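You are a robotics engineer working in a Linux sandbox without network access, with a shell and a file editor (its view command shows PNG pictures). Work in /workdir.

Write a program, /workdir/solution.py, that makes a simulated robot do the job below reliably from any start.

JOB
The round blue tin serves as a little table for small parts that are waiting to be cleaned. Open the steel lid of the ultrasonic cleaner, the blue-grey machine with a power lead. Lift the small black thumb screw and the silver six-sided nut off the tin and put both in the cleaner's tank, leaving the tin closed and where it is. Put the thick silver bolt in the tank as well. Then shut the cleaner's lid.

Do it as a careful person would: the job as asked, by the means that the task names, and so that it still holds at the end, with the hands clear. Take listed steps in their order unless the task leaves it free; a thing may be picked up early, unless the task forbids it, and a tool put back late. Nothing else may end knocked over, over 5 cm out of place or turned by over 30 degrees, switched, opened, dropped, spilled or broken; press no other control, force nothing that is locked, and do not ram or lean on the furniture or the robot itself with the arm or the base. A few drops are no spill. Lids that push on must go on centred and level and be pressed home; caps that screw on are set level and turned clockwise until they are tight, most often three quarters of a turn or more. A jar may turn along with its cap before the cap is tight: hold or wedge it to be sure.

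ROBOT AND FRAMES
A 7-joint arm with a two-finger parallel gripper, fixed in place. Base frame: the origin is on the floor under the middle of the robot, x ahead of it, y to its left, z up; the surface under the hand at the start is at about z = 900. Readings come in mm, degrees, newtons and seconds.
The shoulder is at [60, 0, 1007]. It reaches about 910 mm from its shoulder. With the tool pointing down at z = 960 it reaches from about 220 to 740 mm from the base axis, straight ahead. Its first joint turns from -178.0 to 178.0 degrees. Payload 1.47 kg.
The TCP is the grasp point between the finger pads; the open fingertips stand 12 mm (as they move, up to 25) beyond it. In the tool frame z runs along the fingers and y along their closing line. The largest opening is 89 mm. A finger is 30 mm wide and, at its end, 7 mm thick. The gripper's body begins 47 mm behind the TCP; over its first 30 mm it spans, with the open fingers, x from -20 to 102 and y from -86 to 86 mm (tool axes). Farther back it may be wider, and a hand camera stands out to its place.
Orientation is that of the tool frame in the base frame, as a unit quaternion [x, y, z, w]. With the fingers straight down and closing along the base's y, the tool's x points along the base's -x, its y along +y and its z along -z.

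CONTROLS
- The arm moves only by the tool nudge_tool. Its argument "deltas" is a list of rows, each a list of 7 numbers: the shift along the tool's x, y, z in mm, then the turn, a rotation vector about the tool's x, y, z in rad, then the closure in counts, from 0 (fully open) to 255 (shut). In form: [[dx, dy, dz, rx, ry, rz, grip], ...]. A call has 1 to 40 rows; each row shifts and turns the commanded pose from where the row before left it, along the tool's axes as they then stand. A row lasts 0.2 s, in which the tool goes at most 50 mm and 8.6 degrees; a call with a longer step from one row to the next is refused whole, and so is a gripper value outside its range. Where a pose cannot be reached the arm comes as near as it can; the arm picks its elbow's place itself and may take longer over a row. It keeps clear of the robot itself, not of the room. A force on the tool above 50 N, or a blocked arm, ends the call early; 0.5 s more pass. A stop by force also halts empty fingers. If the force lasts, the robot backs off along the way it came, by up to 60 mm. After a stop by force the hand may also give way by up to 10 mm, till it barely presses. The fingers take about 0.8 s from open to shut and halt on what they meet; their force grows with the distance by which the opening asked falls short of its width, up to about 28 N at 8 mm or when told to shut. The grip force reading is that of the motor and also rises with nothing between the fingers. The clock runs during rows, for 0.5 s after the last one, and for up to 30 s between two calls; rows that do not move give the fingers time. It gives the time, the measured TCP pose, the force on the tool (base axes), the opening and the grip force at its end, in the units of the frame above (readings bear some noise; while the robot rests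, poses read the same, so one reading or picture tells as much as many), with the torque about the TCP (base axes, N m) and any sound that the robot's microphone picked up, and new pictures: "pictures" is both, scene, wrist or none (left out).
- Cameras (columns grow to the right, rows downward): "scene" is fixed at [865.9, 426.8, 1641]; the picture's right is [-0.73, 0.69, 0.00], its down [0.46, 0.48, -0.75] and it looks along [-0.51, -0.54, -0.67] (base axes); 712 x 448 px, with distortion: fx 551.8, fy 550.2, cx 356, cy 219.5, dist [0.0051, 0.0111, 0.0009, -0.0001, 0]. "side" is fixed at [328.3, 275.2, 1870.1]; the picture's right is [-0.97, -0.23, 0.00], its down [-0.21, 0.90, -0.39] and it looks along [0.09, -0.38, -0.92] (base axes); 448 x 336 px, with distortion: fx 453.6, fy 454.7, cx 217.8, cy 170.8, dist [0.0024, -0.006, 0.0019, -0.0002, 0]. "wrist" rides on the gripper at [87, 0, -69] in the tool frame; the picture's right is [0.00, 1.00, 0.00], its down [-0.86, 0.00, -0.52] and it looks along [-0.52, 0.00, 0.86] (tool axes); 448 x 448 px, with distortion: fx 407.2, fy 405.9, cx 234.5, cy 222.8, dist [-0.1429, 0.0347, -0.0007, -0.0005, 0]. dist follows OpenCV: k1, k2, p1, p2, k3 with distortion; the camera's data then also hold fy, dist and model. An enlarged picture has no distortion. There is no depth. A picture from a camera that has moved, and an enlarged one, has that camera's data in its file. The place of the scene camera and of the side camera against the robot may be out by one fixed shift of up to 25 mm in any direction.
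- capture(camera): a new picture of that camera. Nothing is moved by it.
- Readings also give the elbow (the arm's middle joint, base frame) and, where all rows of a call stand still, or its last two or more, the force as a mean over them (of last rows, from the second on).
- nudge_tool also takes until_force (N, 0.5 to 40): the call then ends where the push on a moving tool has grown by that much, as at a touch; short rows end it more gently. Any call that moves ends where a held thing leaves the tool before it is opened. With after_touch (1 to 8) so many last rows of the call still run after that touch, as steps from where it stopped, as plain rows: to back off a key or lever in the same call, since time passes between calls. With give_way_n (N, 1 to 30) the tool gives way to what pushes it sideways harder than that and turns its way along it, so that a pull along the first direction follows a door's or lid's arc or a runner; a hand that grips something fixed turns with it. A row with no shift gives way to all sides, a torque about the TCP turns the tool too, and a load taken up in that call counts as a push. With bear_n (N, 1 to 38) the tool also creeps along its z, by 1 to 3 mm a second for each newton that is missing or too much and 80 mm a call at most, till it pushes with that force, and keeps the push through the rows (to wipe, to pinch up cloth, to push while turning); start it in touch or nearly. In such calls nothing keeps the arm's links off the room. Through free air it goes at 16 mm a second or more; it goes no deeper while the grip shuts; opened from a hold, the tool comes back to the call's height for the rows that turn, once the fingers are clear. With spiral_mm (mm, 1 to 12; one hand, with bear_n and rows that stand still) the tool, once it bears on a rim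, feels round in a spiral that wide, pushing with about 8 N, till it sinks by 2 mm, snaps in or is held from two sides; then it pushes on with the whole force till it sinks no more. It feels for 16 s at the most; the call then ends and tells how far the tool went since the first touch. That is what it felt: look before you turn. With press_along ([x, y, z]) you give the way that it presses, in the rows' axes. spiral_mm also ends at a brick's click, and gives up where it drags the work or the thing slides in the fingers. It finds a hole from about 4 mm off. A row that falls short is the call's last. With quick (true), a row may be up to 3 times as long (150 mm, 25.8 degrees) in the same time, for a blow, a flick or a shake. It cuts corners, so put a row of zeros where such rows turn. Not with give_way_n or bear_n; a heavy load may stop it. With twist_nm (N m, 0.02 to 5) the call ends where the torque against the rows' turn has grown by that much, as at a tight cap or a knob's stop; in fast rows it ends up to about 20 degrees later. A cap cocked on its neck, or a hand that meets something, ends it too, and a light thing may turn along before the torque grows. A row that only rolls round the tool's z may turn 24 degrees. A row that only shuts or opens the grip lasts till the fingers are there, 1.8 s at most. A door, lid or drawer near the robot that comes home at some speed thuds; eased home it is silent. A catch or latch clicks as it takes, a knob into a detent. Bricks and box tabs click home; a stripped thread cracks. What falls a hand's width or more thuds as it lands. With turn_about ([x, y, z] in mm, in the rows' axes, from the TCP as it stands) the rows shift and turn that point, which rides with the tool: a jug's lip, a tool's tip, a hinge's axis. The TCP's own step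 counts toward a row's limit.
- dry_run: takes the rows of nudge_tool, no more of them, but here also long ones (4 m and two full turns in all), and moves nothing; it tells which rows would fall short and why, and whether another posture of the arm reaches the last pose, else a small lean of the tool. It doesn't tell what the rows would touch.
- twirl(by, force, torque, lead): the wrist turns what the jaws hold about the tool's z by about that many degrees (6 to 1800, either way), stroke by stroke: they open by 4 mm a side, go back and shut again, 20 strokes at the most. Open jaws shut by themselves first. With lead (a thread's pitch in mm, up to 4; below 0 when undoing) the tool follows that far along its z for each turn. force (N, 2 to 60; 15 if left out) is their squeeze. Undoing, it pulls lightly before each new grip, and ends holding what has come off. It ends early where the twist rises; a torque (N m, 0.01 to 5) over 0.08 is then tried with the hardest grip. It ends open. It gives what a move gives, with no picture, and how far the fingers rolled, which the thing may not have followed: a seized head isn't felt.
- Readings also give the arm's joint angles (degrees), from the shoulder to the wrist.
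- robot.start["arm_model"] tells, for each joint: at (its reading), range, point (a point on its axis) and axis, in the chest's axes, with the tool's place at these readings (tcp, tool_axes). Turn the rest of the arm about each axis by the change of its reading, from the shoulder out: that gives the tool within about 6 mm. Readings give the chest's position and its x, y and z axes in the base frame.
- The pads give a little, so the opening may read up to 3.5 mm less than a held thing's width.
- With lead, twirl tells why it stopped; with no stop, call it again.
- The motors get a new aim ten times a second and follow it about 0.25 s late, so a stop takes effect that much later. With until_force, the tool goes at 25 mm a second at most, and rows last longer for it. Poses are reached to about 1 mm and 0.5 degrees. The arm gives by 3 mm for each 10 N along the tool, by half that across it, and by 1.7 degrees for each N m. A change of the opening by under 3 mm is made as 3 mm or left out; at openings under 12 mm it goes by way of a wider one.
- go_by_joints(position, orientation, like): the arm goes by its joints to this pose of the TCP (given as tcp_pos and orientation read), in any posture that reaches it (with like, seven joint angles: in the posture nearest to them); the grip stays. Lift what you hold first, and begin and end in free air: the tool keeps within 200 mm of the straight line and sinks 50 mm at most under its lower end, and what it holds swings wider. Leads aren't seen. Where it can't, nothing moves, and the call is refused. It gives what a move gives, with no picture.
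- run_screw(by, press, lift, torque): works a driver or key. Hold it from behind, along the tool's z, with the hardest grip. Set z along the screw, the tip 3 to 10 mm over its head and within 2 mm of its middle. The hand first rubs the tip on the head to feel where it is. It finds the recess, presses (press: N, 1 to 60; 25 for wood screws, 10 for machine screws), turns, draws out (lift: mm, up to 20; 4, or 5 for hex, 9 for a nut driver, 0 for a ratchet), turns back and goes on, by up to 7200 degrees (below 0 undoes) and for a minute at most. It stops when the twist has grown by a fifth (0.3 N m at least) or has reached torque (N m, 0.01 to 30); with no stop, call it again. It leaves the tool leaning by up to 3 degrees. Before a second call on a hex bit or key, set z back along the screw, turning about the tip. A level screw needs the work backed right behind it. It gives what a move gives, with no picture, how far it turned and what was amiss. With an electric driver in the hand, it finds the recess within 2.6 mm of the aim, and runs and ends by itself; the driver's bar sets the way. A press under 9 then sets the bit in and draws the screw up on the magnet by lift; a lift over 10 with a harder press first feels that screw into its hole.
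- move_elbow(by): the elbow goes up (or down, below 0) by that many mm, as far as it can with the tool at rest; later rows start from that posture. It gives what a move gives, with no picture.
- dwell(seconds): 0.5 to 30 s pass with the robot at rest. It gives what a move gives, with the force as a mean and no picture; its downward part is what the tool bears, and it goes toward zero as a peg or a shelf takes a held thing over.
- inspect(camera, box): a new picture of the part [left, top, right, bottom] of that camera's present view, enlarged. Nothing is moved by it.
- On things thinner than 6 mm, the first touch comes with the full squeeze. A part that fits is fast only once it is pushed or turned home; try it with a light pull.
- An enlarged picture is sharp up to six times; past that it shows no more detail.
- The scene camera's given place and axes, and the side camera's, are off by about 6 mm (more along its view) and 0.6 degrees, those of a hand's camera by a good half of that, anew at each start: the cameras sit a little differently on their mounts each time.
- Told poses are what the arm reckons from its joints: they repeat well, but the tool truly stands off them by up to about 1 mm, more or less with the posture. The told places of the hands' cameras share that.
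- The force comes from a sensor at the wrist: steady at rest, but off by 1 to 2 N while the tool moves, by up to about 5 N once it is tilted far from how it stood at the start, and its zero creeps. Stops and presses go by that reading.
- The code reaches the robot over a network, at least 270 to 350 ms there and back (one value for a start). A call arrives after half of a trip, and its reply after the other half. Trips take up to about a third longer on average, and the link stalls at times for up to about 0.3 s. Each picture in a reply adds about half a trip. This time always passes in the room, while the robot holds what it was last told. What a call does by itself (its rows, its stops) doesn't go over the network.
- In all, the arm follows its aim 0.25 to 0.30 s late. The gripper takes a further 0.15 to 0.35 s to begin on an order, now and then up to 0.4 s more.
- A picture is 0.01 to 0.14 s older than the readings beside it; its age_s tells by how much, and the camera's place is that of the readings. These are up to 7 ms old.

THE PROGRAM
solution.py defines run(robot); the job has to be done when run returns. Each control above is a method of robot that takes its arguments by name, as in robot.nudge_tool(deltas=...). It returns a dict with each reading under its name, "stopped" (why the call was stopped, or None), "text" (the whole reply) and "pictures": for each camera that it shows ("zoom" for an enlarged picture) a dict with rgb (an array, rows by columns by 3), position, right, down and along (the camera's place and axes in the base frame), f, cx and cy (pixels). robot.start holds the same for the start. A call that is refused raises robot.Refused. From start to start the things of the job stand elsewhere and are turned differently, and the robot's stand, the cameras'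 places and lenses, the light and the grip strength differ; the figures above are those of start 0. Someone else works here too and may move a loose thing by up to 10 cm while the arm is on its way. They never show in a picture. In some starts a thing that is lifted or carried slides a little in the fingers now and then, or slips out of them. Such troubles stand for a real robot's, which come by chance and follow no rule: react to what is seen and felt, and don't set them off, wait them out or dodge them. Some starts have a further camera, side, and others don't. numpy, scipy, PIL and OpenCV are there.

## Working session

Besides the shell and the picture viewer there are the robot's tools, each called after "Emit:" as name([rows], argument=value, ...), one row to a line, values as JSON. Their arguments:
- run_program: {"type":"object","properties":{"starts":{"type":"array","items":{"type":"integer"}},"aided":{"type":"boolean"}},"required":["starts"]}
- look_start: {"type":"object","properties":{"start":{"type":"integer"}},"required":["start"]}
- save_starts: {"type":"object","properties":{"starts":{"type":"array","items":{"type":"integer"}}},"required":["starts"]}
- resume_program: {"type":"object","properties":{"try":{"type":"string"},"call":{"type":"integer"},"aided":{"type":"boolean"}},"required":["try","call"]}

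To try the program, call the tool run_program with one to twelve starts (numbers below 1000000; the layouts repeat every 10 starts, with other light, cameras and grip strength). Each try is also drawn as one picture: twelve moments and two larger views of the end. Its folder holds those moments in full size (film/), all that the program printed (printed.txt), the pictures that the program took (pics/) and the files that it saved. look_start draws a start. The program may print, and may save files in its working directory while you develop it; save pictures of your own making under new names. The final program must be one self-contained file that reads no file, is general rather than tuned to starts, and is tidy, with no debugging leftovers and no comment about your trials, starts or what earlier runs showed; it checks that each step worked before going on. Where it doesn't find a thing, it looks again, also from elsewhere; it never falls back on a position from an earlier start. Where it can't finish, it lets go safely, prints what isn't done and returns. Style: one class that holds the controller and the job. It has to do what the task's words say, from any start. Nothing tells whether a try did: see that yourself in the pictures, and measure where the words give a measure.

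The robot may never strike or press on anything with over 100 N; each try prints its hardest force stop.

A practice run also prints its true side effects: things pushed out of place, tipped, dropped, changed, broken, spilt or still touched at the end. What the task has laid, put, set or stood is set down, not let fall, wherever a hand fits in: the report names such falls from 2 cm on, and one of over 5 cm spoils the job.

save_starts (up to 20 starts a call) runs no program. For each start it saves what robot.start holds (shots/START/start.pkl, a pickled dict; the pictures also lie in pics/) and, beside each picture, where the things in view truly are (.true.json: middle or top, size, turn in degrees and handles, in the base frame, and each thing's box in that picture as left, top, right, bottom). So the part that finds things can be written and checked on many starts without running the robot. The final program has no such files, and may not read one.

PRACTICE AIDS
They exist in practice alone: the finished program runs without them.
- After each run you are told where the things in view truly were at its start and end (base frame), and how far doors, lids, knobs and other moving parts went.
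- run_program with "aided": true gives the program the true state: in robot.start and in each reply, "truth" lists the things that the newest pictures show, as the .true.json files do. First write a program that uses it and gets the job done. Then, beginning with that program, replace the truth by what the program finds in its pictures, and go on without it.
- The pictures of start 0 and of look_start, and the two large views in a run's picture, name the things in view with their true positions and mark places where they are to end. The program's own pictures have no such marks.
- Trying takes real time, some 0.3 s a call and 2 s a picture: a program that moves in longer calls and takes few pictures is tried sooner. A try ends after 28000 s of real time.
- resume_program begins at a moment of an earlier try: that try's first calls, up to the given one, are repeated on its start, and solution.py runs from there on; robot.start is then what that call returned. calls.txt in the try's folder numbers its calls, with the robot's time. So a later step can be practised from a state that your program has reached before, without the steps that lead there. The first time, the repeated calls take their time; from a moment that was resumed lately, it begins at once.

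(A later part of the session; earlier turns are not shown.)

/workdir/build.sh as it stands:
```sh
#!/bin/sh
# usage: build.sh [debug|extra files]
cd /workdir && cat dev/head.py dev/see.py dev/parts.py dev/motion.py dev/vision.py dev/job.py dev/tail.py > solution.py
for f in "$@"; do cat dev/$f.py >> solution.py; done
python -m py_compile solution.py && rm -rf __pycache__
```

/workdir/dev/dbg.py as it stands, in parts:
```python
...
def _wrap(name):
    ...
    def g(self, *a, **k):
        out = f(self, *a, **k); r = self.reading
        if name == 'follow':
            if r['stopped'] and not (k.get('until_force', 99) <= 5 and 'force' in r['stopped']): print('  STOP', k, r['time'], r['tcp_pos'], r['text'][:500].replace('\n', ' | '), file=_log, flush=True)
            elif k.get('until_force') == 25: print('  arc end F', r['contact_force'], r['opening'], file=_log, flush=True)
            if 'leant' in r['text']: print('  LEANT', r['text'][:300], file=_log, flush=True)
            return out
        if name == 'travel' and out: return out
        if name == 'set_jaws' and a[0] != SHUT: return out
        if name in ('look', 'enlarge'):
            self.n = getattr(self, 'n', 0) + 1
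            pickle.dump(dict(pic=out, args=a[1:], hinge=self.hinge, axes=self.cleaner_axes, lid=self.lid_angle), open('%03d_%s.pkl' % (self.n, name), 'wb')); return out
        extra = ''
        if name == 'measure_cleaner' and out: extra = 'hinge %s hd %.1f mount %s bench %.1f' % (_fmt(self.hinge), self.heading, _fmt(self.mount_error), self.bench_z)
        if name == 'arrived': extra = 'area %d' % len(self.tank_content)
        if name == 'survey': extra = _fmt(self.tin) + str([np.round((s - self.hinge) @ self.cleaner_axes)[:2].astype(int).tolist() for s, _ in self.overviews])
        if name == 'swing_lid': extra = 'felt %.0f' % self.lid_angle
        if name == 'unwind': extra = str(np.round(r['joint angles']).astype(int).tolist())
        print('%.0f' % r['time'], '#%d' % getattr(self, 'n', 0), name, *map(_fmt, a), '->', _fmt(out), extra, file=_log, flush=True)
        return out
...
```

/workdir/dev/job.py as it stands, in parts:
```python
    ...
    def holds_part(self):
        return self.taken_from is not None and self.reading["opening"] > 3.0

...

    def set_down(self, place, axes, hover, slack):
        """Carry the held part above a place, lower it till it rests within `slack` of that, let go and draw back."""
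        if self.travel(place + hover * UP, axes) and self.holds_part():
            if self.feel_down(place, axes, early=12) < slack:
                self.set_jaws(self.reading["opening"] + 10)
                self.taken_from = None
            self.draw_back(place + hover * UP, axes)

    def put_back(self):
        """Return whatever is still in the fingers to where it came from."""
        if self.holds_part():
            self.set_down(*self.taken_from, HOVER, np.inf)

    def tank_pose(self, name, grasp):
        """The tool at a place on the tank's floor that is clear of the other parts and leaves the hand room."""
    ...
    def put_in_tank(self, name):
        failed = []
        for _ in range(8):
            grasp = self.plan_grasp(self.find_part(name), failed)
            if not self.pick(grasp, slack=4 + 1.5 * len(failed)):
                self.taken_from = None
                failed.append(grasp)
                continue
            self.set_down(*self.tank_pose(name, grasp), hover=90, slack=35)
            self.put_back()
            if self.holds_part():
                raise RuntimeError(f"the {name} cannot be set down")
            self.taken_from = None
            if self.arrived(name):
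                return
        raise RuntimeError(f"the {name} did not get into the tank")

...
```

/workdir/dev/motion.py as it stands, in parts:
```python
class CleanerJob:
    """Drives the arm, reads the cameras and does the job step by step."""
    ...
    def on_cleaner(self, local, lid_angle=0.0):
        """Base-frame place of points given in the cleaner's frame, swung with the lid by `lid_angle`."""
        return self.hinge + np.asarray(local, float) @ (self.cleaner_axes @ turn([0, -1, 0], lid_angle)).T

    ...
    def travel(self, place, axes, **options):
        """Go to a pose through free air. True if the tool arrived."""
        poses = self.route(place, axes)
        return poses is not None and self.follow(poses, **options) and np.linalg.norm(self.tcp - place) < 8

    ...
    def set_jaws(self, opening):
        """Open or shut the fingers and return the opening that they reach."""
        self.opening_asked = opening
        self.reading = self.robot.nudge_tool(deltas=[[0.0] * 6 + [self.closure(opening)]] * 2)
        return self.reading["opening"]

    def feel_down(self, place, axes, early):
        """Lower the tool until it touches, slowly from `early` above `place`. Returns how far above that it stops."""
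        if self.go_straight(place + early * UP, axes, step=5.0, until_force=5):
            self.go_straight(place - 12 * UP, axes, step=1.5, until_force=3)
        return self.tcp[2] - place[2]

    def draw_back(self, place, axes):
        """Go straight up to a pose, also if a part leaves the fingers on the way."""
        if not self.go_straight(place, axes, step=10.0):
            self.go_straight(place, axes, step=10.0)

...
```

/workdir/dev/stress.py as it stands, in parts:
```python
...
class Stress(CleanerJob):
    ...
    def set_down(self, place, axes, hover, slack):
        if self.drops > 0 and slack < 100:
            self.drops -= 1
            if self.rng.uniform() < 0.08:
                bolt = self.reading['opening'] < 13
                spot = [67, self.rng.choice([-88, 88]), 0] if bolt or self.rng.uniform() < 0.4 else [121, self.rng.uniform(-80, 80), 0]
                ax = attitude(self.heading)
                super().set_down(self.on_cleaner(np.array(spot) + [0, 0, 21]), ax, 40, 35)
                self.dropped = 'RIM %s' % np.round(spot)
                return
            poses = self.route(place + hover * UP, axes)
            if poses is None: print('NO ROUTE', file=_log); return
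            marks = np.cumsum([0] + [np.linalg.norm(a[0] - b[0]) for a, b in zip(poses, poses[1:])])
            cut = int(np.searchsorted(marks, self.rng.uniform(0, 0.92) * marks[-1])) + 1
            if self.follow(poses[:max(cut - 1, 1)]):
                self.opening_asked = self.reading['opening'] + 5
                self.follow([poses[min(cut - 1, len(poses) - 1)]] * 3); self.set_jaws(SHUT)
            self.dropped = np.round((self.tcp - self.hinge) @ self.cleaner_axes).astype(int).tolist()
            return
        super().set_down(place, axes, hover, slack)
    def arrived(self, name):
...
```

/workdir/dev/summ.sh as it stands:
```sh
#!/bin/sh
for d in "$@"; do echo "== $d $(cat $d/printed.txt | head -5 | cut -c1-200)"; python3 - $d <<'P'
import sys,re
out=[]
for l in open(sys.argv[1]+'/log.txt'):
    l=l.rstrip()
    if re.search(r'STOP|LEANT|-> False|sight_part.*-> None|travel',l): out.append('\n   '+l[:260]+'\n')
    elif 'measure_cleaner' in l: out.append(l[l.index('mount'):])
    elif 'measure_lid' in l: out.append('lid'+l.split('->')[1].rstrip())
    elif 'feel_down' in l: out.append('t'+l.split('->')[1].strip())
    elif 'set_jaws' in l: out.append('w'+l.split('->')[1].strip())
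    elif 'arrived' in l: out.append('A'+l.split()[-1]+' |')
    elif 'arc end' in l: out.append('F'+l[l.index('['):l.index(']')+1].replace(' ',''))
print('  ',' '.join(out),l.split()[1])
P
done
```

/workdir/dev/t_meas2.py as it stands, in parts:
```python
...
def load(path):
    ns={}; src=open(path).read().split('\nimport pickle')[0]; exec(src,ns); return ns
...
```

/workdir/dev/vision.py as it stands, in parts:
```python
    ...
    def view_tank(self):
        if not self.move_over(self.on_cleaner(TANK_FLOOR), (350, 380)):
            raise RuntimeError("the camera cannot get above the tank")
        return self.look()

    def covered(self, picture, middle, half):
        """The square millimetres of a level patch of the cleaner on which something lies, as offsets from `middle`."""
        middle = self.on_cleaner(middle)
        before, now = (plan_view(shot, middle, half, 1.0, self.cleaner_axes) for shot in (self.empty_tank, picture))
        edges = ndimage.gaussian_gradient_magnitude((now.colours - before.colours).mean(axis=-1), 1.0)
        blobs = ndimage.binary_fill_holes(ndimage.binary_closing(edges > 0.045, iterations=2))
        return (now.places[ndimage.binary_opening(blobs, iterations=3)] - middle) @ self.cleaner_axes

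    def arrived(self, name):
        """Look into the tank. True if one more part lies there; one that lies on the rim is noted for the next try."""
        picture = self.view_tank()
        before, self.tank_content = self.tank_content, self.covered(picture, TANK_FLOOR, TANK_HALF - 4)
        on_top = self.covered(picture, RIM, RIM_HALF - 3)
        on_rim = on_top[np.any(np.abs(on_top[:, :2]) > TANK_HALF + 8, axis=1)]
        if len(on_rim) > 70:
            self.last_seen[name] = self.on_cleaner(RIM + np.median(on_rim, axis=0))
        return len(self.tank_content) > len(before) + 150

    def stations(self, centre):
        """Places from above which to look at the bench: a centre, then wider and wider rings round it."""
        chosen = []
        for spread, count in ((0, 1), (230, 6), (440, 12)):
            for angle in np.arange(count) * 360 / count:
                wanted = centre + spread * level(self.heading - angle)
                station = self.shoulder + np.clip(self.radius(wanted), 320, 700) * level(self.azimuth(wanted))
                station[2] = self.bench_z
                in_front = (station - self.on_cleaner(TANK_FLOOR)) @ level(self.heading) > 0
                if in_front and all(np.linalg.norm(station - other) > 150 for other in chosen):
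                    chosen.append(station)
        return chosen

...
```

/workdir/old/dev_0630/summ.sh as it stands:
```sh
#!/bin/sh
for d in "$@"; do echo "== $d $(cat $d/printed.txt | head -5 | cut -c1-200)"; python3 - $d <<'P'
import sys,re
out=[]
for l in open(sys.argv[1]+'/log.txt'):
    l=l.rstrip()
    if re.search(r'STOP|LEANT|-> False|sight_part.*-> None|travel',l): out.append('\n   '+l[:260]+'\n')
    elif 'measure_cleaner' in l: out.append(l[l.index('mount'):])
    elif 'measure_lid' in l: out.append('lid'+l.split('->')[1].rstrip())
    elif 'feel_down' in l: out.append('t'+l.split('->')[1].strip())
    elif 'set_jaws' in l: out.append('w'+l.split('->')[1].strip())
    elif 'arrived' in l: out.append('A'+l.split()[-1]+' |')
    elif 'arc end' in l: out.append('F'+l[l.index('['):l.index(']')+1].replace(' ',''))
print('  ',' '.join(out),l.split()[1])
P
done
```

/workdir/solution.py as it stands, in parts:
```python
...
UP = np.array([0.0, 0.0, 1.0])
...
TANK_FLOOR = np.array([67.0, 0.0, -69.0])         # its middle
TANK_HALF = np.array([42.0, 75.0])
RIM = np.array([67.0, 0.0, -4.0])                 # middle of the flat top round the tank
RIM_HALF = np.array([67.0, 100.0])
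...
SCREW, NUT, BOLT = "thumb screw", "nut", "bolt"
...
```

```bash
cd /workdir; python - <<'E'
v=open('dev/vision.py').read()
old=v[v.index("        edges = ndimage.gaussian_gradient_magnitude((now.colours"):v.index("    def stations(")]
new='''        edges = ndimage.gaussian_gradient_magnitude((now.colours - before.colours).mean(axis=-1), 1.0)
        disc = np.hypot(*np.mgrid[-3:4, -3:4]) < 3.3
        blobs = ndimage.binary_fill_holes(ndimage.binary_closing(np.pad(edges > 0.025, 3), disc))[3:-3, 3:-3]
        return (now.places[ndimage.binary_opening(blobs, iterations=3)] - middle) @ self.cleaner_axes

    def seen_in_tank(self, name):
        """Look into the tank. True if one more part lies there; one that lies on the rim is noted for the next try."""
        picture = self.view_tank()
        before, self.tank_content = self.tank_content, self.covered(picture, TANK_FLOOR, TANK_HALF - 4)
        on_top = self.covered(picture, RIM, RIM_HALF - 3)
        on_rim = on_top[np.any(np.abs(on_top[:, :2]) > TANK_HALF + 8, axis=1)]
        if len(on_rim) > 70:
            self.last_seen[name] = self.on_cleaner(RIM + np.median(on_rim, axis=0))
        return len(self.tank_content) - len(before) > (450 if name == BOLT else 130)

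'''
open('dev/vision.py','w').write(v.replace(old,new))
j=open('dev/job.py').read()
old=j[j.index("    def set_down("):j.index("    def put_back(")]
new='''    def set_down(self, place, axes, hover, slack):
        """Carry the held part to a place and draw back. True if it was felt to rest within `slack` and was let go."""
        if not (self.travel(place + hover * UP, axes) and self.holds_part()):
            return False
        rests = self.feel_down(place, axes, early=12) < slack and self.holds_part()
        if rests:
            self.set_jaws(self.reading["opening"] + 10)
            self.taken_from = None
        self.draw_back(place + hover * UP, axes)
        return rests

'''
j=j.replace(old,new)
j=j.replace("            self.set_down(*self.tank_pose(name, grasp), hover=90, slack=35)\n","            felt_in_tank = self.set_down(*self.tank_pose(name, grasp), hover=90, slack=35)\n")
j=j.replace("            if self.arrived(name):\n","            if self.seen_in_tank(name) or felt_in_tank:\n")
open('dev/job.py','w').write(j)
d=open('dev/dbg.py').read()
d=d.replace("'arrived'","'seen_in_tank'").replace(" arrived "," seen_in_tank set_down ").replace("extra = 'felt %.0f' % self.lid_angle","extra = 'felt %.0f %s' % (self.lid_angle, np.round(r['joint angles']).astype(int).tolist())").replace("r['text'][:500]","r['text'][:900]")
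open('dev/dbg.py','w').write(d)
s=open('dev/stress.py').read()
s=s.replace("arrived","seen_in_tank").replace("        super().set_down(place, axes, hover, slack)","        return super().set_down(place, axes, hover, slack)")
open('dev/stress.py','w').write(s)
s=open('dev/summ.sh').read()
s=s.replace("'arrived' in l","'seen_in_tank' in l").replace("    elif 'arc end'","    elif 'swing_lid' in l: out.append('q'+l[l.index('['):].replace(' ',''))\n    elif 'arc end'")
open('dev/summ.sh','w').write(s)
E
./build.sh; python - <<'E'
exec(open('/workdir/solution.py').read())
import pickle
data=pickle.load(open('/tmp/tank.pkl','rb'))
pos,neg=[],[]
for d,e,ps,res in data:
    j=CleanerJob.__new__(CleanerJob); j.hinge=e['hinge']; j.cleaner_axes=e['axes']; j.empty_tank=e['pic']; j.tank_content=np.zeros((0,3)); j.last_seen={}
    for p,r in zip(ps,res):
        j.view_tank=lambda: p['pic']; n=len(j.tank_content); ok=j.seen_in_tank(r[0])
        (pos if r[1]=='True' or d.endswith('016_start30') else neg).append((len(j.tank_content)-n,r[0][-3:],ok))
print(sorted(pos)[:8],[p for p in sorted(pos) if p[1]=='olt'][:3],all(p[2] for p in pos)); print(sorted(neg)[-5:],any(p[2] for p in neg))
E
```

```text
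[(250, 'rew', True), (258, 'nut', True), (263, 'nut', True), (271, 'rew', True), (336, 'nut', True), (361, 'nut', True), (363, 'nut', True), (377, 'nut', True)] [(857, 'olt', True), (861, 'olt', True), (914, 'olt', True)] True
[(16, 'olt', False), (20, 'olt', False), (21, 'olt', False), (84, 'olt', False), (90, 'olt', False)] False
```

```bash
cd /workdir; sed -i 's/(450 if name == BOLT else 130)/(450 if name == BOLT else 160)/' dev/vision.py; ./build.sh dbg
```

```text
(no output)
```

Emit:
run_program(starts=[40,41,42,43,44,45,46,47,48,49,56,66])

```text
start 40: the program ran to its end; ended at 270 s after 120 calls; force stops 0; side effects: none; picture: runs/020_start40/film.png
truly, at the start (base frame, mm): cleaner lid middle [396.0, 65.0, 1030.0], turned to -0.0 degrees (shut 0.0, open 100.0); small thumb screw middle [650.0, 35.0, 936.0], turned 90.0 degrees; nut middle [650.0, 70.0, 927.0], turned 90.0 degrees; bolt middle [709.0, -32.0, 909.0], turned 89.0 degrees; paste wax tin middle [650.0, 50.0, 910.0], turned 90.0 degrees; cleaner start key middle [466.0, 107.0, 972.0], slid to -0.0 (shut 0.0, open 3.0); cleaner lead middle [403.0, -127.0, 914.0]; cleaner plug middle [313.0, -180.0, 952.0], turned 90.0 degrees; wax tin lid middle [650.0, 50.0, 919.0], turned 90.0 degrees; nuts drawer middle [325.0, -305.0, 1027.0], slid to 0.0 (shut 0.0, open 85.0)
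truly, at the end (base frame, mm): cleaner lid middle [396.0, 65.0, 1030.0], turned to -0.0 degrees (shut 0.0, open 100.0); small thumb screw middle [414.0, 40.0, 974.0], turned 90.0 degrees; nut middle [415.0, 106.0, 965.0], turned 60.0 degrees; bolt middle [395.0, 71.0, 970.0], turned 179.0 degrees; paste wax tin middle [651.0, 51.0, 910.0], turned 90.0 degrees; cleaner start key middle [466.0, 107.0, 972.0], slid to -0.0 (shut 0.0, open 3.0); cleaner plug middle [313.0, -180.0, 952.0], turned 90.0 degrees; cleaner lead middle [403.0, -127.0, 914.0]; nuts drawer middle [325.0, -305.0, 1027.0], slid to 0.0 (shut 0.0, open 85.0)
truly, parts that move: cleaner lid turns from 0 (shut) to 100 (open) degrees: -0 at the start, -0 to 100 on the way, -0 at the end; cleaner start key slides from 0 (shut) to 3 (open) mm: -0 at the start, -0 to -0 on the way, -0 at the end; nuts drawer slides from 0 (shut) to 85 (open) mm: 0 at the start, 0 to 0 on the way, 0 at the end; shims drawer slides from 0 (shut) to 85 (open) mm: 0 at the start, 0 to 0 on the way, 0 at the end; swivels drawer slides from 0 (shut) to 85 (open) mm: 0 at the start, 0 to 0 on the way, 0 at the end; kitchen scale tare button slides from 0 (shut) to 2 (open) mm: -0 at the start, -0 to -0 on the way, -0 at the end; washers drawer slides from 0 (shut) to 85 (open) mm: 0 at the start, 0 to 0 on the way, 0 at the end; studs drawer slides from 0 (shut) to 85 (open) mm: 0 at the start, 0 to 0 on the way, 0 at the end

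start 41: the program ran to its end; ended at 261 s after 121 calls; force stops 0; side effects: none; picture: runs/020_start41/film.png
truly, at the start (base frame, mm): cleaner lid middle [199.0, 432.0, 1030.0], turned to -0.0 degrees (shut 0.0, open 100.0); small thumb screw middle [400.0, 590.0, 936.0], turned 135.0 degrees; nut middle [375.0, 615.0, 927.0], turned 135.0 degrees; bolt middle [496.0, 385.0, 909.0], turned -12.0 degrees; paste wax tin middle [389.0, 601.0, 910.0], turned 135.0 degrees; cleaner start key middle [219.0, 512.0, 972.0], slid to -0.0 (shut 0.0, open 3.0); cleaner plug middle [313.0, 200.0, 952.0], turned 135.0 degrees
truly, at the end (base frame, mm): cleaner lid middle [199.0, 432.0, 1030.0], turned to -0.0 degrees (shut 0.0, open 100.0); small thumb screw middle [228.0, 429.0, 974.0], turned 117.0 degrees; nut middle [183.0, 474.0, 965.0], turned 104.0 degrees; bolt middle [192.0, 433.0, 970.0], turned 44.0 degrees; paste wax tin middle [389.0, 601.0, 910.0], turned 135.0 degrees; cleaner start key middle [219.0, 512.0, 972.0], slid to -0.0 (shut 0.0, open 3.0); cleaner plug middle [313.0, 200.0, 952.0], turned 135.0 degrees; cleaner lead middle [340.0, 301.0, 914.0]; nuts drawer middle [410.0, 120.0, 1027.0], slid to 0.0 (shut 0.0, open 85.0)
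truly, parts that move: cleaner lid turns from 0 (shut) to 100 (open) degrees: -0 at the start, -0 to 99.5 on the way, -0 at the end; cleaner start key slides from 0 (shut) to 3 (open) mm: -0 at the start, -0 to -0 on the way, -0 at the end; nuts drawer slides from 0 (shut) to 85 (open) mm: 0 at the start, 0 to 0 on the way, 0 at the end; shims drawer slides from 0 (shut) to 85 (open) mm: 0 at the start, 0 to 0 on the way, 0 at the end; swivels drawer slides from 0 (shut) to 85 (open) mm: 0 at the start, 0 to 0 on the way, 0 at the end; kitchen scale tare button slides from 0 (shut) to 2 (open) mm: -0 at the start, -0 to -0 on the way, -0 at the end; washers drawer slides from 0 (shut) to 85 (open) mm: 0 at the start, 0 to 0 on the way, 0 at the end; studs drawer slides from 0 (shut) to 85 (open) mm: 0 at the start, 0 to 0 on the way, 0 at the end

start 42: the program ran to its end; ended at 248 s after 114 calls; force stops 0; side effects: none; picture: runs/020_start42/film.png
truly, at the start (base frame, mm): cleaner lid middle [199.0, 432.0, 1030.0], turned to -0.0 degrees (shut 0.0, open 100.0); small thumb screw middle [400.0, 590.0, 936.0], turned 135.0 degrees; nut middle [375.0, 615.0, 927.0], turned 135.0 degrees; bolt middle [316.0, 554.0, 909.0], turned 27.0 degrees; paste wax tin middle [389.0, 601.0, 910.0], turned 135.0 degrees
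truly, at the end (base frame, mm): cleaner lid middle [199.0, 432.0, 1030.0], turned to -0.0 degrees (shut 0.0, open 100.0); small thumb screw middle [227.0, 428.0, 974.0], turned 119.0 degrees; nut middle [182.0, 474.0, 965.0], turned 104.0 degrees; bolt middle [194.0, 435.0, 970.0], turned 44.0 degrees; paste wax tin middle [389.0, 601.0, 910.0], turned 135.0 degrees; cleaner start key middle [219.0, 512.0, 972.0], slid to -0.0 (shut 0.0, open 3.0); cleaner plug middle [313.0, 200.0, 952.0], turned 135.0 degrees; cleaner lead middle [340.0, 301.0, 914.0]; nuts drawer middle [410.0, 120.0, 1027.0], slid to 0.0 (shut 0.0, open 85.0)
truly, parts that move: cleaner lid turns from 0 (shut) to 100 (open) degrees: -0 at the start, -0 to 100 on the way, -0 at the end; nuts drawer slides from 0 (shut) to 85 (open) mm: 0 at the start, 0 to 0 on the way, 0 at the end; shims drawer slides from 0 (shut) to 85 (open) mm: 0 at the start, 0 to 0 on the way, 0 at the end; cleaner start key slides from 0 (shut) to 3 (open) mm: -0 at the start, -0 to -0 on the way, -0 at the end; swivels drawer slides from 0 (shut) to 85 (open) mm: 0 at the start, 0 to 0 on the way, 0 at the end; kitchen scale tare button slides from 0 (shut) to 2 (open) mm: -0 at the start, -0 to -0 on the way, -0 at the end; washers drawer slides from 0 (shut) to 85 (open) mm: 0 at the start, 0 to 0 on the way, 0 at the end; studs drawer slides from 0 (shut) to 85 (open) mm: 0 at the start, 0 to 0 on the way, 0 at the end

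start 43: the program ran to its end; ended at 249 s after 116 calls; force stops 0; side effects: none; picture: runs/020_start43/film.png
truly, at the start (base frame, mm): cleaner lid middle [269.0, 361.0, 1030.0], turned to -0.0 degrees (shut 0.0, open 100.0); small thumb screw middle [471.0, 519.0, 936.0], turned 135.0 degrees; nut middle [445.0, 544.0, 927.0], turned 135.0 degrees; bolt middle [393.0, 593.0, 909.0], turned -11.0 degrees; paste wax tin middle [460.0, 530.0, 910.0], turned 135.0 degrees; nuts drawer middle [481.0, 49.0, 1027.0], slid to 0.0 (shut 0.0, open 85.0); cleaner plug middle [384.0, 129.0, 952.0], turned 135.0 degrees; shims drawer middle [481.0, 49.0, 982.0], slid to 0.0 (shut 0.0, open 85.0); cleaner lead middle [411.0, 231.0, 914.0]; swivels drawer middle [481.0, 49.0, 937.0], slid to 0.0 (shut 0.0, open 85.0); studs drawer middle [534.0, -4.0, 982.0], slid to 0.0 (shut 0.0, open 85.0); cleaner start key middle [290.0, 441.0, 972.0], slid to -0.0 (shut 0.0, open 3.0); small parts cabinet middle [531.0, -7.0, 979.0], turned 135.0 degrees
truly, at the end (base frame, mm): cleaner lid middle [269.0, 361.0, 1030.0], turned to -0.0 degrees (shut 0.0, open 100.0); small thumb screw middle [300.0, 356.0, 974.0], turned 135.0 degrees; nut middle [254.0, 404.0, 965.0], turned 105.0 degrees; bolt middle [265.0, 364.0, 970.0], turned 44.0 degrees; paste wax tin middle [460.0, 530.0, 910.0], turned 135.0 degrees; cleaner start key middle [290.0, 441.0, 972.0], slid to -0.0 (shut 0.0, open 3.0); cleaner plug middle [384.0, 129.0, 952.0], turned 135.0 degrees; cleaner lead middle [411.0, 231.0, 914.0]; nuts drawer middle [481.0, 49.0, 1027.0], slid to 0.0 (shut 0.0, open 85.0)
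truly, parts that move: cleaner lid turns from 0 (shut) to 100 (open) degrees: -0 at the start, -0 to 99.9 on the way, -0 at the end; nuts drawer slides from 0 (shut) to 85 (open) mm: 0 at the start, 0 to 0 on the way, 0 at the end; shims drawer slides from 0 (shut) to 85 (open) mm: 0 at the start, 0 to 0 on the way, 0 at the end; swivels drawer slides from 0 (shut) to 85 (open) mm: 0 at the start, 0 to 0 on the way, 0 at the end; studs drawer slides from 0 (shut) to 85 (open) mm: 0 at the start, 0 to 0 on the way, 0 at the end; cleaner start key slides from 0 (shut) to 3 (open) mm: -0 at the start, -0 to -0 on the way, -0 at the end; kitchen scale tare button slides from 0 (shut) to 2 (open) mm: -0 at the start, -0 to -0 on the way, -0 at the end; jags drawer slides from 0 (shut) to 85 (open) mm: 0 at the start, 0 to 0 on the way, 0 at the end

start 44: the program ran to its end; ended at 267 s after 120 calls; force stops 0; side effects: none; picture: runs/020_start44/film.png
truly, at the start (base frame, mm): cleaner lid middle [396.0, 165.0, 1030.0], turned to -0.0 degrees (shut 0.0, open 100.0); small thumb screw middle [650.0, 134.0, 936.0], turned 90.0 degrees; nut middle [650.0, 170.0, 927.0], turned 90.0 degrees; bolt middle [736.0, -4.0, 909.0], turned 166.0 degrees; paste wax tin middle [650.0, 150.0, 910.0], turned 90.0 degrees; cleaner start key middle [466.0, 207.0, 972.0], slid to -0.0 (shut 0.0, open 3.0); cleaner lead middle [403.0, -27.0, 914.0]; wax tin lid middle [650.0, 150.0, 919.0], turned 90.0 degrees; cleaner plug middle [313.0, -80.0, 952.0], turned 90.0 degrees
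truly, at the end (base frame, mm): cleaner lid middle [396.0, 165.0, 1030.0], turned to -0.0 degrees (shut 0.0, open 100.0); small thumb screw middle [416.0, 141.0, 974.0], turned 71.0 degrees; nut middle [414.0, 205.0, 965.0], turned 60.0 degrees; bolt middle [394.0, 170.0, 970.0], turned 179.0 degrees; paste wax tin middle [650.0, 150.0, 910.0], turned 90.0 degrees; cleaner start key middle [466.0, 207.0, 972.0], slid to -0.0 (shut 0.0, open 3.0); cleaner plug middle [313.0, -80.0, 952.0], turned 90.0 degrees; cleaner lead middle [403.0, -27.0, 914.0]; nuts drawer middle [325.0, -205.0, 1027.0], slid to 0.0 (shut 0.0, open 85.0)
truly, parts that move: cleaner lid turns from 0 (shut) to 100 (open) degrees: -0 at the start, -0 to 99.4 on the way, -0 at the end; cleaner start key slides from 0 (shut) to 3 (open) mm: -0 at the start, -0 to -0 on the way, -0 at the end; nuts drawer slides from 0 (shut) to 85 (open) mm: 0 at the start, 0 to 0 on the way, 0 at the end; shims drawer slides from 0 (shut) to 85 (open) mm: 0 at the start, 0 to 0 on the way, 0 at the end; swivels drawer slides from 0 (shut) to 85 (open) mm: 0 at the start, 0 to 0 on the way, 0 at the end; kitchen scale tare button slides from 0 (shut) to 2 (open) mm: -0 at the start, -0 to -0 on the way, -0 at the end; washers drawer slides from 0 (shut) to 85 (open) mm: 0 at the start, 0 to 0 on the way, 0 at the end; studs drawer slides from 0 (shut) to 85 (open) mm: 0 at the start, 0 to 0 on the way, 0 at the end

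start 45: the program ran to its end; ended at 258 s after 114 calls; force stops 0; side effects: none; picture: runs/020_start45/film.png
truly, at the start (base frame, mm): cleaner lid middle [305.0, 397.0, 1030.0], turned to -0.0 degrees (shut 0.0, open 100.0); small thumb screw middle [506.0, 555.0, 936.0], turned 135.0 degrees; nut middle [481.0, 580.0, 927.0], turned 135.0 degrees; bolt middle [535.0, 332.0, 909.0], turned -27.0 degrees; paste wax tin middle [495.0, 566.0, 910.0], turned 135.0 degrees; cleaner start key middle [325.0, 476.0, 972.0], slid to -0.0 (shut 0.0, open 3.0); cleaner plug middle [419.0, 165.0, 952.0], turned 135.0 degrees; cleaner lead middle [446.0, 266.0, 914.0]
truly, at the end (base frame, mm): cleaner lid middle [305.0, 397.0, 1030.0], turned to -0.0 degrees (shut 0.0, open 100.0); small thumb screw middle [342.0, 394.0, 967.0], turned 147.0 degrees; nut middle [283.0, 436.0, 965.0], turned 106.0 degrees; bolt middle [301.0, 400.0, 970.0], turned 43.0 degrees; paste wax tin middle [495.0, 566.0, 910.0], turned 135.0 degrees; cleaner start key middle [325.0, 476.0, 972.0], slid to -0.0 (shut 0.0, open 3.0); cleaner plug middle [419.0, 165.0, 952.0], turned 135.0 degrees; cleaner lead middle [446.0, 266.0, 914.0]; nuts drawer middle [516.0, 85.0, 1027.0], slid to 0.0 (shut 0.0, open 85.0)
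truly, parts that move: cleaner lid turns from 0 (shut) to 100 (open) degrees: -0 at the start, -0 to 98.6 on the way, -0 at the end; cleaner start key slides from 0 (shut) to 3 (open) mm: -0 at the start, -0 to -0 on the way, -0 at the end; nuts drawer slides from 0 (shut) to 85 (open) mm: 0 at the start, 0 to 0 on the way, 0 at the end; shims drawer slides from 0 (shut) to 85 (open) mm: 0 at the start, 0 to 0 on the way, 0 at the end; swivels drawer slides from 0 (shut) to 85 (open) mm: 0 at the start, 0 to 0 on the way, 0 at the end; kitchen scale tare button slides from 0 (shut) to 2 (open) mm: -0 at the start, -0 to -0 on the way, -0 at the end; washers drawer slides from 0 (shut) to 85 (open) mm: 0 at the start, 0 to 0 on the way, 0 at the end; studs drawer slides from 0 (shut) to 85 (open) mm: 0 at the start, 0 to 0 on the way, 0 at the end

start 46: the program ran to its end; ended at 330 s after 163 calls; force stops 0; side effects: none; picture: runs/020_start46/film.png
truly, at the start (base frame, mm): cleaner lid middle [326.0, -234.0, 1030.0], turned to -0.0 degrees (shut 0.0, open 100.0); small thumb screw middle [484.0, -436.0, 936.0], turned 45.0 degrees; nut middle [509.0, -410.0, 927.0], turned 45.0 degrees; bolt middle [254.0, -466.0, 909.0], turned 33.0 degrees; paste wax tin middle [495.0, -424.0, 910.0], turned 45.0 degrees; cleaner start key middle [405.0, -254.0, 972.0], slid to -0.0 (shut 0.0, open 3.0); cleaner plug middle [94.0, -349.0, 952.0], turned 45.0 degrees; cleaner lead middle [195.0, -375.0, 914.0]; nuts drawer middle [14.0, -445.0, 1027.0], slid to 0.0 (shut 0.0, open 85.0); wax tin lid middle [495.0, -424.0, 919.0], turned 45.0 degrees
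truly, at the end (base frame, mm): cleaner lid middle [326.0, -234.0, 1030.0], turned to -0.0 degrees (shut 0.0, open 100.0); small thumb screw middle [322.0, -264.0, 974.0], turned 45.0 degrees; nut middle [367.0, -217.0, 965.0], turned 16.0 degrees; bolt middle [329.0, -228.0, 970.0], turned -46.0 degrees; paste wax tin middle [495.0, -424.0, 910.0], turned 45.0 degrees; cleaner start key middle [405.0, -254.0, 972.0], slid to -0.0 (shut 0.0, open 3.0); cleaner plug middle [94.0, -349.0, 952.0], turned 45.0 degrees; cleaner lead middle [195.0, -375.0, 914.0]; nuts drawer middle [14.0, -445.0, 1027.0], slid to 0.0 (shut 0.0, open 85.0)
truly, parts that move: cleaner lid turns from 0 (shut) to 100 (open) degrees: -0 at the start, -0 to 99.2 on the way, -0 at the end; cleaner start key slides from 0 (shut) to 3 (open) mm: -0 at the start, -0 to -0 on the way, -0 at the end; nuts drawer slides from 0 (shut) to 85 (open) mm: 0 at the start, 0 to 0 on the way, 0 at the end; shims drawer slides from 0 (shut) to 85 (open) mm: 0 at the start, 0 to 0 on the way, 0 at the end; swivels drawer slides from 0 (shut) to 85 (open) mm: 0 at the start, 0 to 0 on the way, 0 at the end; kitchen scale tare button slides from 0 (shut) to 2 (open) mm: -0 at the start, -0 to -0 on the way, -0 at the end; washers drawer slides from 0 (shut) to 85 (open) mm: 0 at the start, 0 to 0 on the way, 0 at the end; studs drawer slides from 0 (shut) to 85 (open) mm: 0 at the start, 0 to 0 on the way, 0 at the end

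start 47: the program ran to its end; ended at 253 s after 121 calls; force stops 0; side effects: none; picture: runs/020_start47/film.png
truly, at the start (base frame, mm): cleaner lid middle [199.0, 432.0, 1030.0], turned to -0.0 degrees (shut 0.0, open 100.0); small thumb screw middle [400.0, 590.0, 936.0], turned 135.0 degrees; nut middle [375.0, 615.0, 927.0], turned 135.0 degrees; bolt middle [496.0, 410.0, 909.0], turned -35.0 degrees; paste wax tin middle [389.0, 601.0, 910.0], turned 135.0 degrees; nuts drawer middle [410.0, 120.0, 1027.0], slid to 0.0 (shut 0.0, open 85.0); washers drawer middle [463.0, 67.0, 1027.0], slid to 0.0 (shut 0.0, open 85.0); shims drawer middle [410.0, 120.0, 982.0], slid to 0.0 (shut 0.0, open 85.0); screws drawer middle [516.0, 14.0, 1027.0], slid to 0.0 (shut 0.0, open 85.0); studs drawer middle [463.0, 67.0, 982.0], slid to 0.0 (shut 0.0, open 85.0); cleaner plug middle [313.0, 200.0, 952.0], turned 135.0 degrees; swivels drawer middle [410.0, 120.0, 937.0], slid to 0.0 (shut 0.0, open 85.0); small parts cabinet middle [460.0, 64.0, 979.0], turned 135.0 degrees; springs drawer middle [516.0, 14.0, 982.0], slid to 0.0 (shut 0.0, open 85.0); jags drawer middle [463.0, 67.0, 937.0], slid to 0.0 (shut 0.0, open 85.0); pins drawer middle [516.0, 14.0, 937.0], slid to 0.0 (shut 0.0, open 85.0)
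truly, at the end (base frame, mm): cleaner lid middle [199.0, 432.0, 1030.0], turned to -0.0 degrees (shut 0.0, open 100.0); small thumb screw middle [228.0, 429.0, 974.0], turned 117.0 degrees; nut middle [182.0, 473.0, 965.0], turned 104.0 degrees; bolt middle [195.0, 434.0, 970.0], turned 44.0 degrees; paste wax tin middle [389.0, 601.0, 910.0], turned 135.0 degrees; cleaner start key middle [219.0, 512.0, 972.0], slid to -0.0 (shut 0.0, open 3.0); cleaner plug middle [313.0, 200.0, 952.0], turned 135.0 degrees; cleaner lead middle [340.0, 301.0, 914.0]; nuts drawer middle [410.0, 120.0, 1027.0], slid to 0.0 (shut 0.0, open 85.0)
truly, parts that move: cleaner lid turns from 0 (shut) to 100 (open) degrees: -0 at the start, -0 to 99.6 on the way, -0 at the end; nuts drawer slides from 0 (shut) to 85 (open) mm: 0 at the start, 0 to 0 on the way, 0 at the end; washers drawer slides from 0 (shut) to 85 (open) mm: 0 at the start, 0 to 0 on the way, 0 at the end; shims drawer slides from 0 (shut) to 85 (open) mm: 0 at the start, 0 to 0 on the way, 0 at the end; screws drawer slides from 0 (shut) to 85 (open) mm: 0 at the start, 0 to 0 on the way, 0 at the end; studs drawer slides from 0 (shut) to 85 (open) mm: 0 at the start, 0 to 0 on the way, 0 at the end; swivels drawer slides from 0 (shut) to 85 (open) mm: 0 at the start, 0 to 0 on the way, 0 at the end; springs drawer slides from 0 (shut) to 85 (open) mm: 0 at the start, 0 to 0 on the way, 0 at the end

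start 48: the program ran to its end; ended at 269 s after 119 calls; force stops 0; side effects: none; picture: runs/020_start48/film.png
truly, at the start (base frame, mm): cleaner lid middle [397.0, -163.0, 1030.0], turned to -0.0 degrees (shut 0.0, open 100.0); small thumb screw middle [554.0, -365.0, 936.0], turned 45.0 degrees; nut middle [580.0, -340.0, 927.0], turned 45.0 degrees; bolt middle [481.0, -248.0, 909.0], turned -133.0 degrees; paste wax tin middle [566.0, -354.0, 910.0], turned 45.0 degrees; cleaner start key middle [476.0, -184.0, 972.0], slid to -0.0 (shut 0.0, open 3.0); cleaner plug middle [165.0, -278.0, 952.0], turned 45.0 degrees; cleaner lead middle [266.0, -304.0, 914.0]
truly, at the end (base frame, mm): cleaner lid middle [397.0, -163.0, 1030.0], turned to -0.0 degrees (shut 0.0, open 100.0); small thumb screw middle [394.0, -193.0, 974.0], turned 27.0 degrees; nut middle [440.0, -148.0, 965.0], turned 16.0 degrees; bolt middle [403.0, -153.0, 970.0], turned 134.0 degrees; paste wax tin middle [566.0, -354.0, 910.0], turned 45.0 degrees; cleaner start key middle [476.0, -184.0, 972.0], slid to -0.0 (shut 0.0, open 3.0); cleaner plug middle [165.0, -278.0, 952.0], turned 45.0 degrees; cleaner lead middle [266.0, -304.0, 914.0]; nuts drawer middle [85.0, -375.0, 1027.0], slid to 0.0 (shut 0.0, open 85.0)
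truly, parts that move: cleaner lid turns from 0 (shut) to 100 (open) degrees: -0 at the start, -0 to 99.8 on the way, -0 at the end; cleaner start key slides from 0 (shut) to 3 (open) mm: -0 at the start, -0 to -0 on the way, -0 at the end; nuts drawer slides from 0 (shut) to 85 (open) mm: 0 at the start, 0 to 0 on the way, 0 at the end; shims drawer slides from 0 (shut) to 85 (open) mm: 0 at the start, 0 to 0 on the way, 0 at the end; swivels drawer slides from 0 (shut) to 85 (open) mm: 0 at the start, 0 to 0 on the way, 0 at the end; kitchen scale tare button slides from 0 (shut) to 2 (open) mm: -0 at the start, -0 to -0 on the way, -0 at the end; washers drawer slides from 0 (shut) to 85 (open) mm: 0 at the start, 0 to 0 on the way, 0 at the end; studs drawer slides from 0 (shut) to 85 (open) mm: 0 at the start, 0 to 0 on the way, 0 at the end

start 49: the program ran to its end; ended at 264 s after 120 calls; force stops 0; side effects: none; picture: runs/020_start49/film.png
truly, at the start (base frame, mm): cleaner lid middle [396.0, 65.0, 1030.0], turned to -0.0 degrees (shut 0.0, open 100.0); small thumb screw middle [650.0, 34.0, 936.0], turned 90.0 degrees; nut middle [650.0, 70.0, 927.0], turned 90.0 degrees; bolt middle [550.0, -84.0, 909.0], turned 47.0 degrees; paste wax tin middle [650.0, 50.0, 910.0], turned 90.0 degrees; cleaner start key middle [466.0, 107.0, 972.0], slid to -0.0 (shut 0.0, open 3.0); cleaner plug middle [313.0, -180.0, 952.0], turned 90.0 degrees; nuts drawer middle [325.0, -305.0, 1027.0], slid to 0.0 (shut 0.0, open 85.0); cleaner lead middle [403.0, -127.0, 914.0]
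truly, at the end (base frame, mm): cleaner lid middle [396.0, 65.0, 1030.0], turned to -0.0 degrees (shut 0.0, open 100.0); small thumb screw middle [414.0, 41.0, 974.0], turned 90.0 degrees; nut middle [413.0, 105.0, 965.0], turned 59.0 degrees; bolt middle [396.0, 71.0, 970.0], turned -1.0 degrees; paste wax tin middle [650.0, 50.0, 910.0], turned 90.0 degrees; cleaner start key middle [466.0, 107.0, 972.0], slid to -0.0 (shut 0.0, open 3.0); cleaner plug middle [313.0, -180.0, 952.0], turned 90.0 degrees; cleaner lead middle [403.0, -127.0, 914.0]; nuts drawer middle [325.0, -305.0, 1027.0], slid to 0.0 (shut 0.0, open 85.0)
truly, parts that move: cleaner lid turns from 0 (shut) to 100 (open) degrees: -0 at the start, -0 to 99 on the way, -0 at the end; cleaner start key slides from 0 (shut) to 3 (open) mm: -0 at the start, -0 to -0 on the way, -0 at the end; nuts drawer slides from 0 (shut) to 85 (open) mm: 0 at the start, 0 to 0 on the way, 0 at the end; shims drawer slides from 0 (shut) to 85 (open) mm: 0 at the start, 0 to 0 on the way, 0 at the end; swivels drawer slides from 0 (shut) to 85 (open) mm: 0 at the start, 0 to 0 on the way, 0 at the end; kitchen scale tare button slides from 0 (shut) to 2 (open) mm: -0 at the start, -0 to -0 on the way, -0 at the end; washers drawer slides from 0 (shut) to 85 (open) mm: 0 at the start, 0 to 0 on the way, 0 at the end; studs drawer slides from 0 (shut) to 85 (open) mm: 0 at the start, 0 to 0 on the way, 0 at the end

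start 56: the program ran to its end; ended at 420 s after 195 calls; force stops 0; side effects: none; picture: runs/020_start56/film.png
truly, at the start (base frame, mm): cleaner lid middle [326.0, -234.0, 1030.0], turned to -0.0 degrees (shut 0.0, open 100.0); small thumb screw middle [484.0, -436.0, 936.0], turned 45.0 degrees; nut middle [509.0, -410.0, 927.0], turned 45.0 degrees; bolt middle [254.0, -466.0, 909.0], turned 33.0 degrees; paste wax tin middle [495.0, -424.0, 910.0], turned 45.0 degrees; cleaner start key middle [405.0, -254.0, 972.0], slid to -0.0 (shut 0.0, open 3.0); cleaner plug middle [94.0, -349.0, 952.0], turned 45.0 degrees; nuts drawer middle [14.0, -445.0, 1027.0], slid to 0.0 (shut 0.0, open 85.0); cleaner lead middle [195.0, -375.0, 914.0]; shims drawer middle [14.0, -445.0, 982.0], slid to 0.0 (shut 0.0, open 85.0)
truly, at the end (base frame, mm): cleaner lid middle [326.0, -234.0, 1030.0], turned to -0.0 degrees (shut 0.0, open 100.0); small thumb screw middle [318.0, -261.0, 974.0], turned -64.0 degrees; nut middle [368.0, -218.0, 965.0], turned 15.0 degrees; bolt middle [328.0, -227.0, 970.0], turned 133.0 degrees; paste wax tin middle [495.0, -424.0, 910.0], turned 45.0 degrees; cleaner start key middle [405.0, -254.0, 972.0], slid to -0.0 (shut 0.0, open 3.0); cleaner plug middle [94.0, -349.0, 952.0], turned 45.0 degrees; cleaner lead middle [196.0, -375.0, 914.0]; nuts drawer middle [14.0, -445.0, 1027.0], slid to 0.0 (shut 0.0, open 85.0)
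truly, parts that move: cleaner lid turns from 0 (shut) to 100 (open) degrees: -0 at the start, -0 to 100 on the way, -0 at the end; cleaner start key slides from 0 (shut) to 3 (open) mm: -0 at the start, -0 to -0 on the way, -0 at the end; nuts drawer slides from 0 (shut) to 85 (open) mm: 0 at the start, 0 to 0 on the way, 0 at the end; shims drawer slides from 0 (shut) to 85 (open) mm: 0 at the start, 0 to 0 on the way, 0 at the end; swivels drawer slides from 0 (shut) to 85 (open) mm: 0 at the start, 0 to 0 on the way, 0 at the end; kitchen scale tare button slides from 0 (shut) to 2 (open) mm: -0 at the start, -0 to -0 on the way, -0 at the end; washers drawer slides from 0 (shut) to 85 (open) mm: 0 at the start, 0 to 0 on the way, 0 at the end; studs drawer slides from 0 (shut) to 85 (open) mm: 0 at the start, 0 to 0 on the way, 0 at the end

start 66: the program ran to its end; ended at 267 s after 119 calls; force stops 0; side effects: none; picture: runs/020_start66/film.png
truly, at the start (base frame, mm): cleaner lid middle [326.0, -234.0, 1030.0], turned to -0.0 degrees (shut 0.0, open 100.0); small thumb screw middle [484.0, -436.0, 936.0], turned 45.0 degrees; nut middle [509.0, -410.0, 927.0], turned 45.0 degrees; bolt middle [254.0, -466.0, 909.0], turned 33.0 degrees; paste wax tin middle [495.0, -424.0, 910.0], turned 45.0 degrees; nuts drawer middle [14.0, -445.0, 1027.0], slid to 0.0 (shut 0.0, open 85.0); cleaner plug middle [94.0, -349.0, 952.0], turned 45.0 degrees; shims drawer middle [14.0, -445.0, 982.0], slid to 0.0 (shut 0.0, open 85.0); washers drawer middle [-39.0, -498.0, 1027.0], slid to 0.0 (shut 0.0, open 85.0); cleaner lead middle [195.0, -375.0, 914.0]; swivels drawer middle [14.0, -445.0, 937.0], slid to 0.0 (shut 0.0, open 85.0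); studs drawer middle [-39.0, -498.0, 982.0], slid to 0.0 (shut 0.0, open 85.0); small parts cabinet middle [-42.0, -495.0, 979.0], turned 45.0 degrees; nylon cleaning brush middle [191.0, -530.0, 908.0], turned 129.0 degrees; screws drawer middle [-92.0, -551.0, 1027.0], slid to 0.0 (shut 0.0, open 85.0); jags drawer middle [-39.0, -498.0, 937.0], slid to 0.0 (shut 0.0, open 85.0)
truly, at the end (base frame, mm): cleaner lid middle [326.0, -234.0, 1030.0], turned to -0.0 degrees (shut 0.0, open 100.0); small thumb screw middle [323.0, -263.0, 974.0], turned 45.0 degrees; nut middle [370.0, -218.0, 965.0], turned 15.0 degrees; bolt middle [330.0, -228.0, 970.0], turned 134.0 degrees; paste wax tin middle [495.0, -424.0, 910.0], turned 45.0 degrees; cleaner start key middle [405.0, -254.0, 972.0], slid to -0.0 (shut 0.0, open 3.0); cleaner plug middle [94.0, -349.0, 952.0], turned 45.0 degrees; cleaner lead middle [195.0, -375.0, 914.0]; nuts drawer middle [14.0, -445.0, 1027.0], slid to 0.0 (shut 0.0, open 85.0)
truly, parts that move: cleaner lid turns from 0 (shut) to 100 (open) degrees: -0 at the start, -0 to 98.5 on the way, -0 at the end; nuts drawer slides from 0 (shut) to 85 (open) mm: 0 at the start, 0 to 0 on the way, 0 at the end; shims drawer slides from 0 (shut) to 85 (open) mm: 0 at the start, 0 to 0 on the way, 0 at the end; washers drawer slides from 0 (shut) to 85 (open) mm: 0 at the start, 0 to 0 on the way, 0 at the end; swivels drawer slides from 0 (shut) to 85 (open) mm: 0 at the start, 0 to 0 on the way, 0 at the end; studs drawer slides from 0 (shut) to 85 (open) mm: 0 at the start, 0 to 0 on the way, 0 at the end; screws drawer slides from 0 (shut) to 85 (open) mm: 0 at the start, 0 to 0 on the way, 0 at the end; jags drawer slides from 0 (shut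) to 85 (open) mm: 0 at the start, 0 to 0 on the way, 0 at the end
```

```bash
cd /workdir; dev/summ.sh runs/020_* | cut -c1-330 | grep -v '^ *$'; grep -h STOP runs/020_*/log.txt | sed 's/.*joint angles/ja/' | cut -c1-500
```

```text
== runs/020_start40 
   mount [2.7, 3.6, -6.9] bench 898.0 w24.0 F[0.8,-0.6,2.1] q[-11,-61,11,124,11,96,-1] lid 97.0 t1.7 w15.9 t5.0 A453 | t1.8 w16.4 t10.7 A877 | t1.8 w9.6 t5.1 A1925 | w23.6 F[-3.0,1.5,-0.2] q[10,-7,-1,97,1,99,9] lid 0.5 #38
== runs/020_start41 
   mount [3.4, 2.3, 6.9] bench 900.5 w24.1 F[-2.9,2.4,4.8] q[39,-42,29,112,12,87,20] lid 96.5 t-1.2 w16.4 t2.5 A454 | t-1.0 w16.4 t4.2 A880 | t-1.0 w9.6 t0.5 A1915 | w24.1 F[-3.9,1.0,1.4] q[51,17,21,69,-1,104,27] lid 0.5 #41
== runs/020_start42 
   mount [1.5, 1.1, 1.5] bench 900.0 w24.1 F[3.2,-2.2,1.7] q[36,-42,30,112,14,88,20] lid 97.0 t-0.6 w16.4 t2.1 A422 | t-0.6 w16.0 t5.1 A851 | t-0.4 w9.6 t0.4 A1825 | w24.1 F[1.2,-3.7,-0.2] q[55,17,17,69,0,104,26] lid 0.0 #35
== runs/020_start43 
   mount [-2.7, 1.7, 0.0] bench 900.0 w24.2 F[-2.2,3.6,2.3] q[28,-50,20,119,15,90,2] lid 97.0 t-0.2 w16.4 t3.6 A463 | t-0.1 w16.0 t4.5 A868 | t-0.3 w9.8 t3.7 A1947 | w24.2 F[-2.9,1.5,0.9] q[43,9,16,79,0,102,14] lid 0.5 #36
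== runs/020_start44 
   mount [1.0, 0.7, 5.9] bench 900.0 w24.1 F[0.4,3.3,3.7] q[1,-54,21,119,11,94,19] lid 97.0 t-0.5 w16.5 t3.2 A436 | t-0.6 w16.5 t8.7 A884 | t-0.2 w9.6 t5.9 A1910 | w24.1 F[-6.8,1.3,-0.2] q[13,-2,7,91,4,100,21] lid 0.0 #38
== runs/020_start45 
   mount [1.8, 2.9, -4.4] bench 900.0 w24.1 F[-4.0,2.6,5.5] q[21,-43,25,115,18,86,-1] lid 95.5 t-1.1 w15.9 t3.1 A393 | t-1.0 w15.9 t8.1 A799 | t-0.6 w9.6 t0.2 A1807 | w24.1 F[-2.6,-5.9,-2.1] q[40,22,24,62,-6,107,17] lid 0.0 #35
== runs/020_start46 
   mount [-0.5, -0.4, -1.5] bench 900.0 w24.1 F[-3.3,-2.3,5.4] q[-84,-62,13,123,22,100,-24] lid 96.5 t0.5 w15.8 t3.7 A457 | t0.5 w16.5 t9.8 A870 | t0.3 w0.0 
   214 #35 pick <G [252.9, -465.7, 925.5] z[0.0, 0.0, -1.0] hd-145 w10 sh0> -> False
   220 #37 sight_part bolt [252.9, -465.7, 906.7] -> None
   227 #40 sight_part bolt [488.3, -444.8, 908.0] -> None
   231 #42 sight_part bolt [244.3, -461.8, 908.0] -> None
   233 #44 sight_part bolt [275.3, -449.8, 908.0] -> None
   241 #47 sight_part bolt [477.8, -431.7, 908.0] -> None
   245 #49 sight_part bolt [291.8, -452.7, 908.0] -> None
   249 #51 sight_part bolt [586.8, -263.7, 908.0] -> None
   252 #53 sight_part bolt [612.8, -272.7, 908.0] -> None
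 t0.6 w9.6 t1.0 A1894 | w24.1 F[-5.8,-0.6,-0.7] q[-17,-4,-23,93,-1,100,4] lid 1.5 #59
== runs/020_start47 
   mount [-3.6, -0.8, -4.4] bench 900.0 w24.0 F[-1.8,2.8,3.6] q[35,-44,30,112,15,88,18] lid 96.5 t-0.9 w16.5 t3.2 A464 | t-0.9 w16.1 t4.4 A859 | t-0.8 w9.7 t0.8 A1923 | w24.0 F[-5.0,0.3,1.4] q[54,17,18,69,0,105,26] lid 1.0 #41
== runs/020_start48 
   mount [2.4, -0.6, -1.5] bench 900.0 w24.1 F[-2.3,-1.3,5.3] q[-18,-50,6,121,-5,92,31] lid 97.0 t0.4 w16.6 t3.6 A450 | t0.2 w16.6 t9.1 A868 | t-0.2 w9.7 t5.4 A1838 | w24.1 F[-4.6,-0.1,0.5] q[-20,-1,-10,90,3,100,15] lid 0.0 #38
== runs/020_start49 
   mount [0.2, 5.5, 1.5] bench 900.0 w23.9 F[-1.0,-1.9,5.5] q[-14,-61,12,124,12,97,-2] lid 96.0 t-0.4 w16.0 t2.8 A477 | t-0.5 w16.4 t8.9 A897 | t-0.3 w9.5 t2.3 A1939 | w23.9 F[-10.3,-1.4,1.2] q[-1,-7,9,96,3,100,8] lid 1.5 #38
== runs/020_start56 
   mount [2.4, -2.2, -5.9] bench 900.0 w24.0 F[1.0,1.6,5.3] q[-84,-62,13,123,22,100,-23] lid 96.5 t-0.5 w16.3 
   123 #21 set_down [320.8, -263.9, 986.0] z[-0.0, -0.0, -1.0] -> False
   128 #22 seen_in_tank thumb screw -> False area 0
   132 #24 sight_part thumb screw [483.1, -435.5, 945.0] -> None
   138 #27 sight_part thumb screw [487.9, -443.0, 908.0] -> None
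   142 #29 sight_part thumb screw [232.9, -371.0, 908.0] -> None
   149 #31 sight_part thumb screw [409.9, -110.0, 908.0] -> None
   158 #34 sight_part thumb screw [478.9, -430.4, 908.0] -> None
   164 #37 sight_part thumb screw [494.1, -425.3, 908.0] -> None
   169 #39 sight_part thumb screw [175.1, -561.3, 908.0] -> None
 t7.5 
   198 #42 pick <G [180.4, -299.3, 928.1] z[0.15, 0.15, -0.98] hd225 w16 sh0> -> False
 t29.3 
   225 #44 pick <G [181.4, -303.1, 929.1] z[0.09, 0.33, -0.94] hd255 w16 sh0> -> False
 t6.5 w5.3 t11.5 A401 | t-0.6 w16.3 t9.0 A813 | t-0.2 w9.6 t1.1 A1809 | w24.0 F[2.1,4.4,0.1] q[-15,-5,-26,94,-1,100,5] lid 0.0 #74
== runs/020_start66 
   mount [-3.8, 4.3, 6.9] bench 900.5 w24.0 F[-5.7,-3.4,7.2] q[-83,-61,13,123,22,100,-22] lid 96.0 t-2.1 w16.0 t1.4 A459 | t-2.4 w16.0 t8.0 A847 | t-1.6 w9.6 t-0.4 A1962 | w24.0 F[-10.6,3.5,0.1] q[-16,-4,-25,93,-1,101,5] lid 1.0 #37
```

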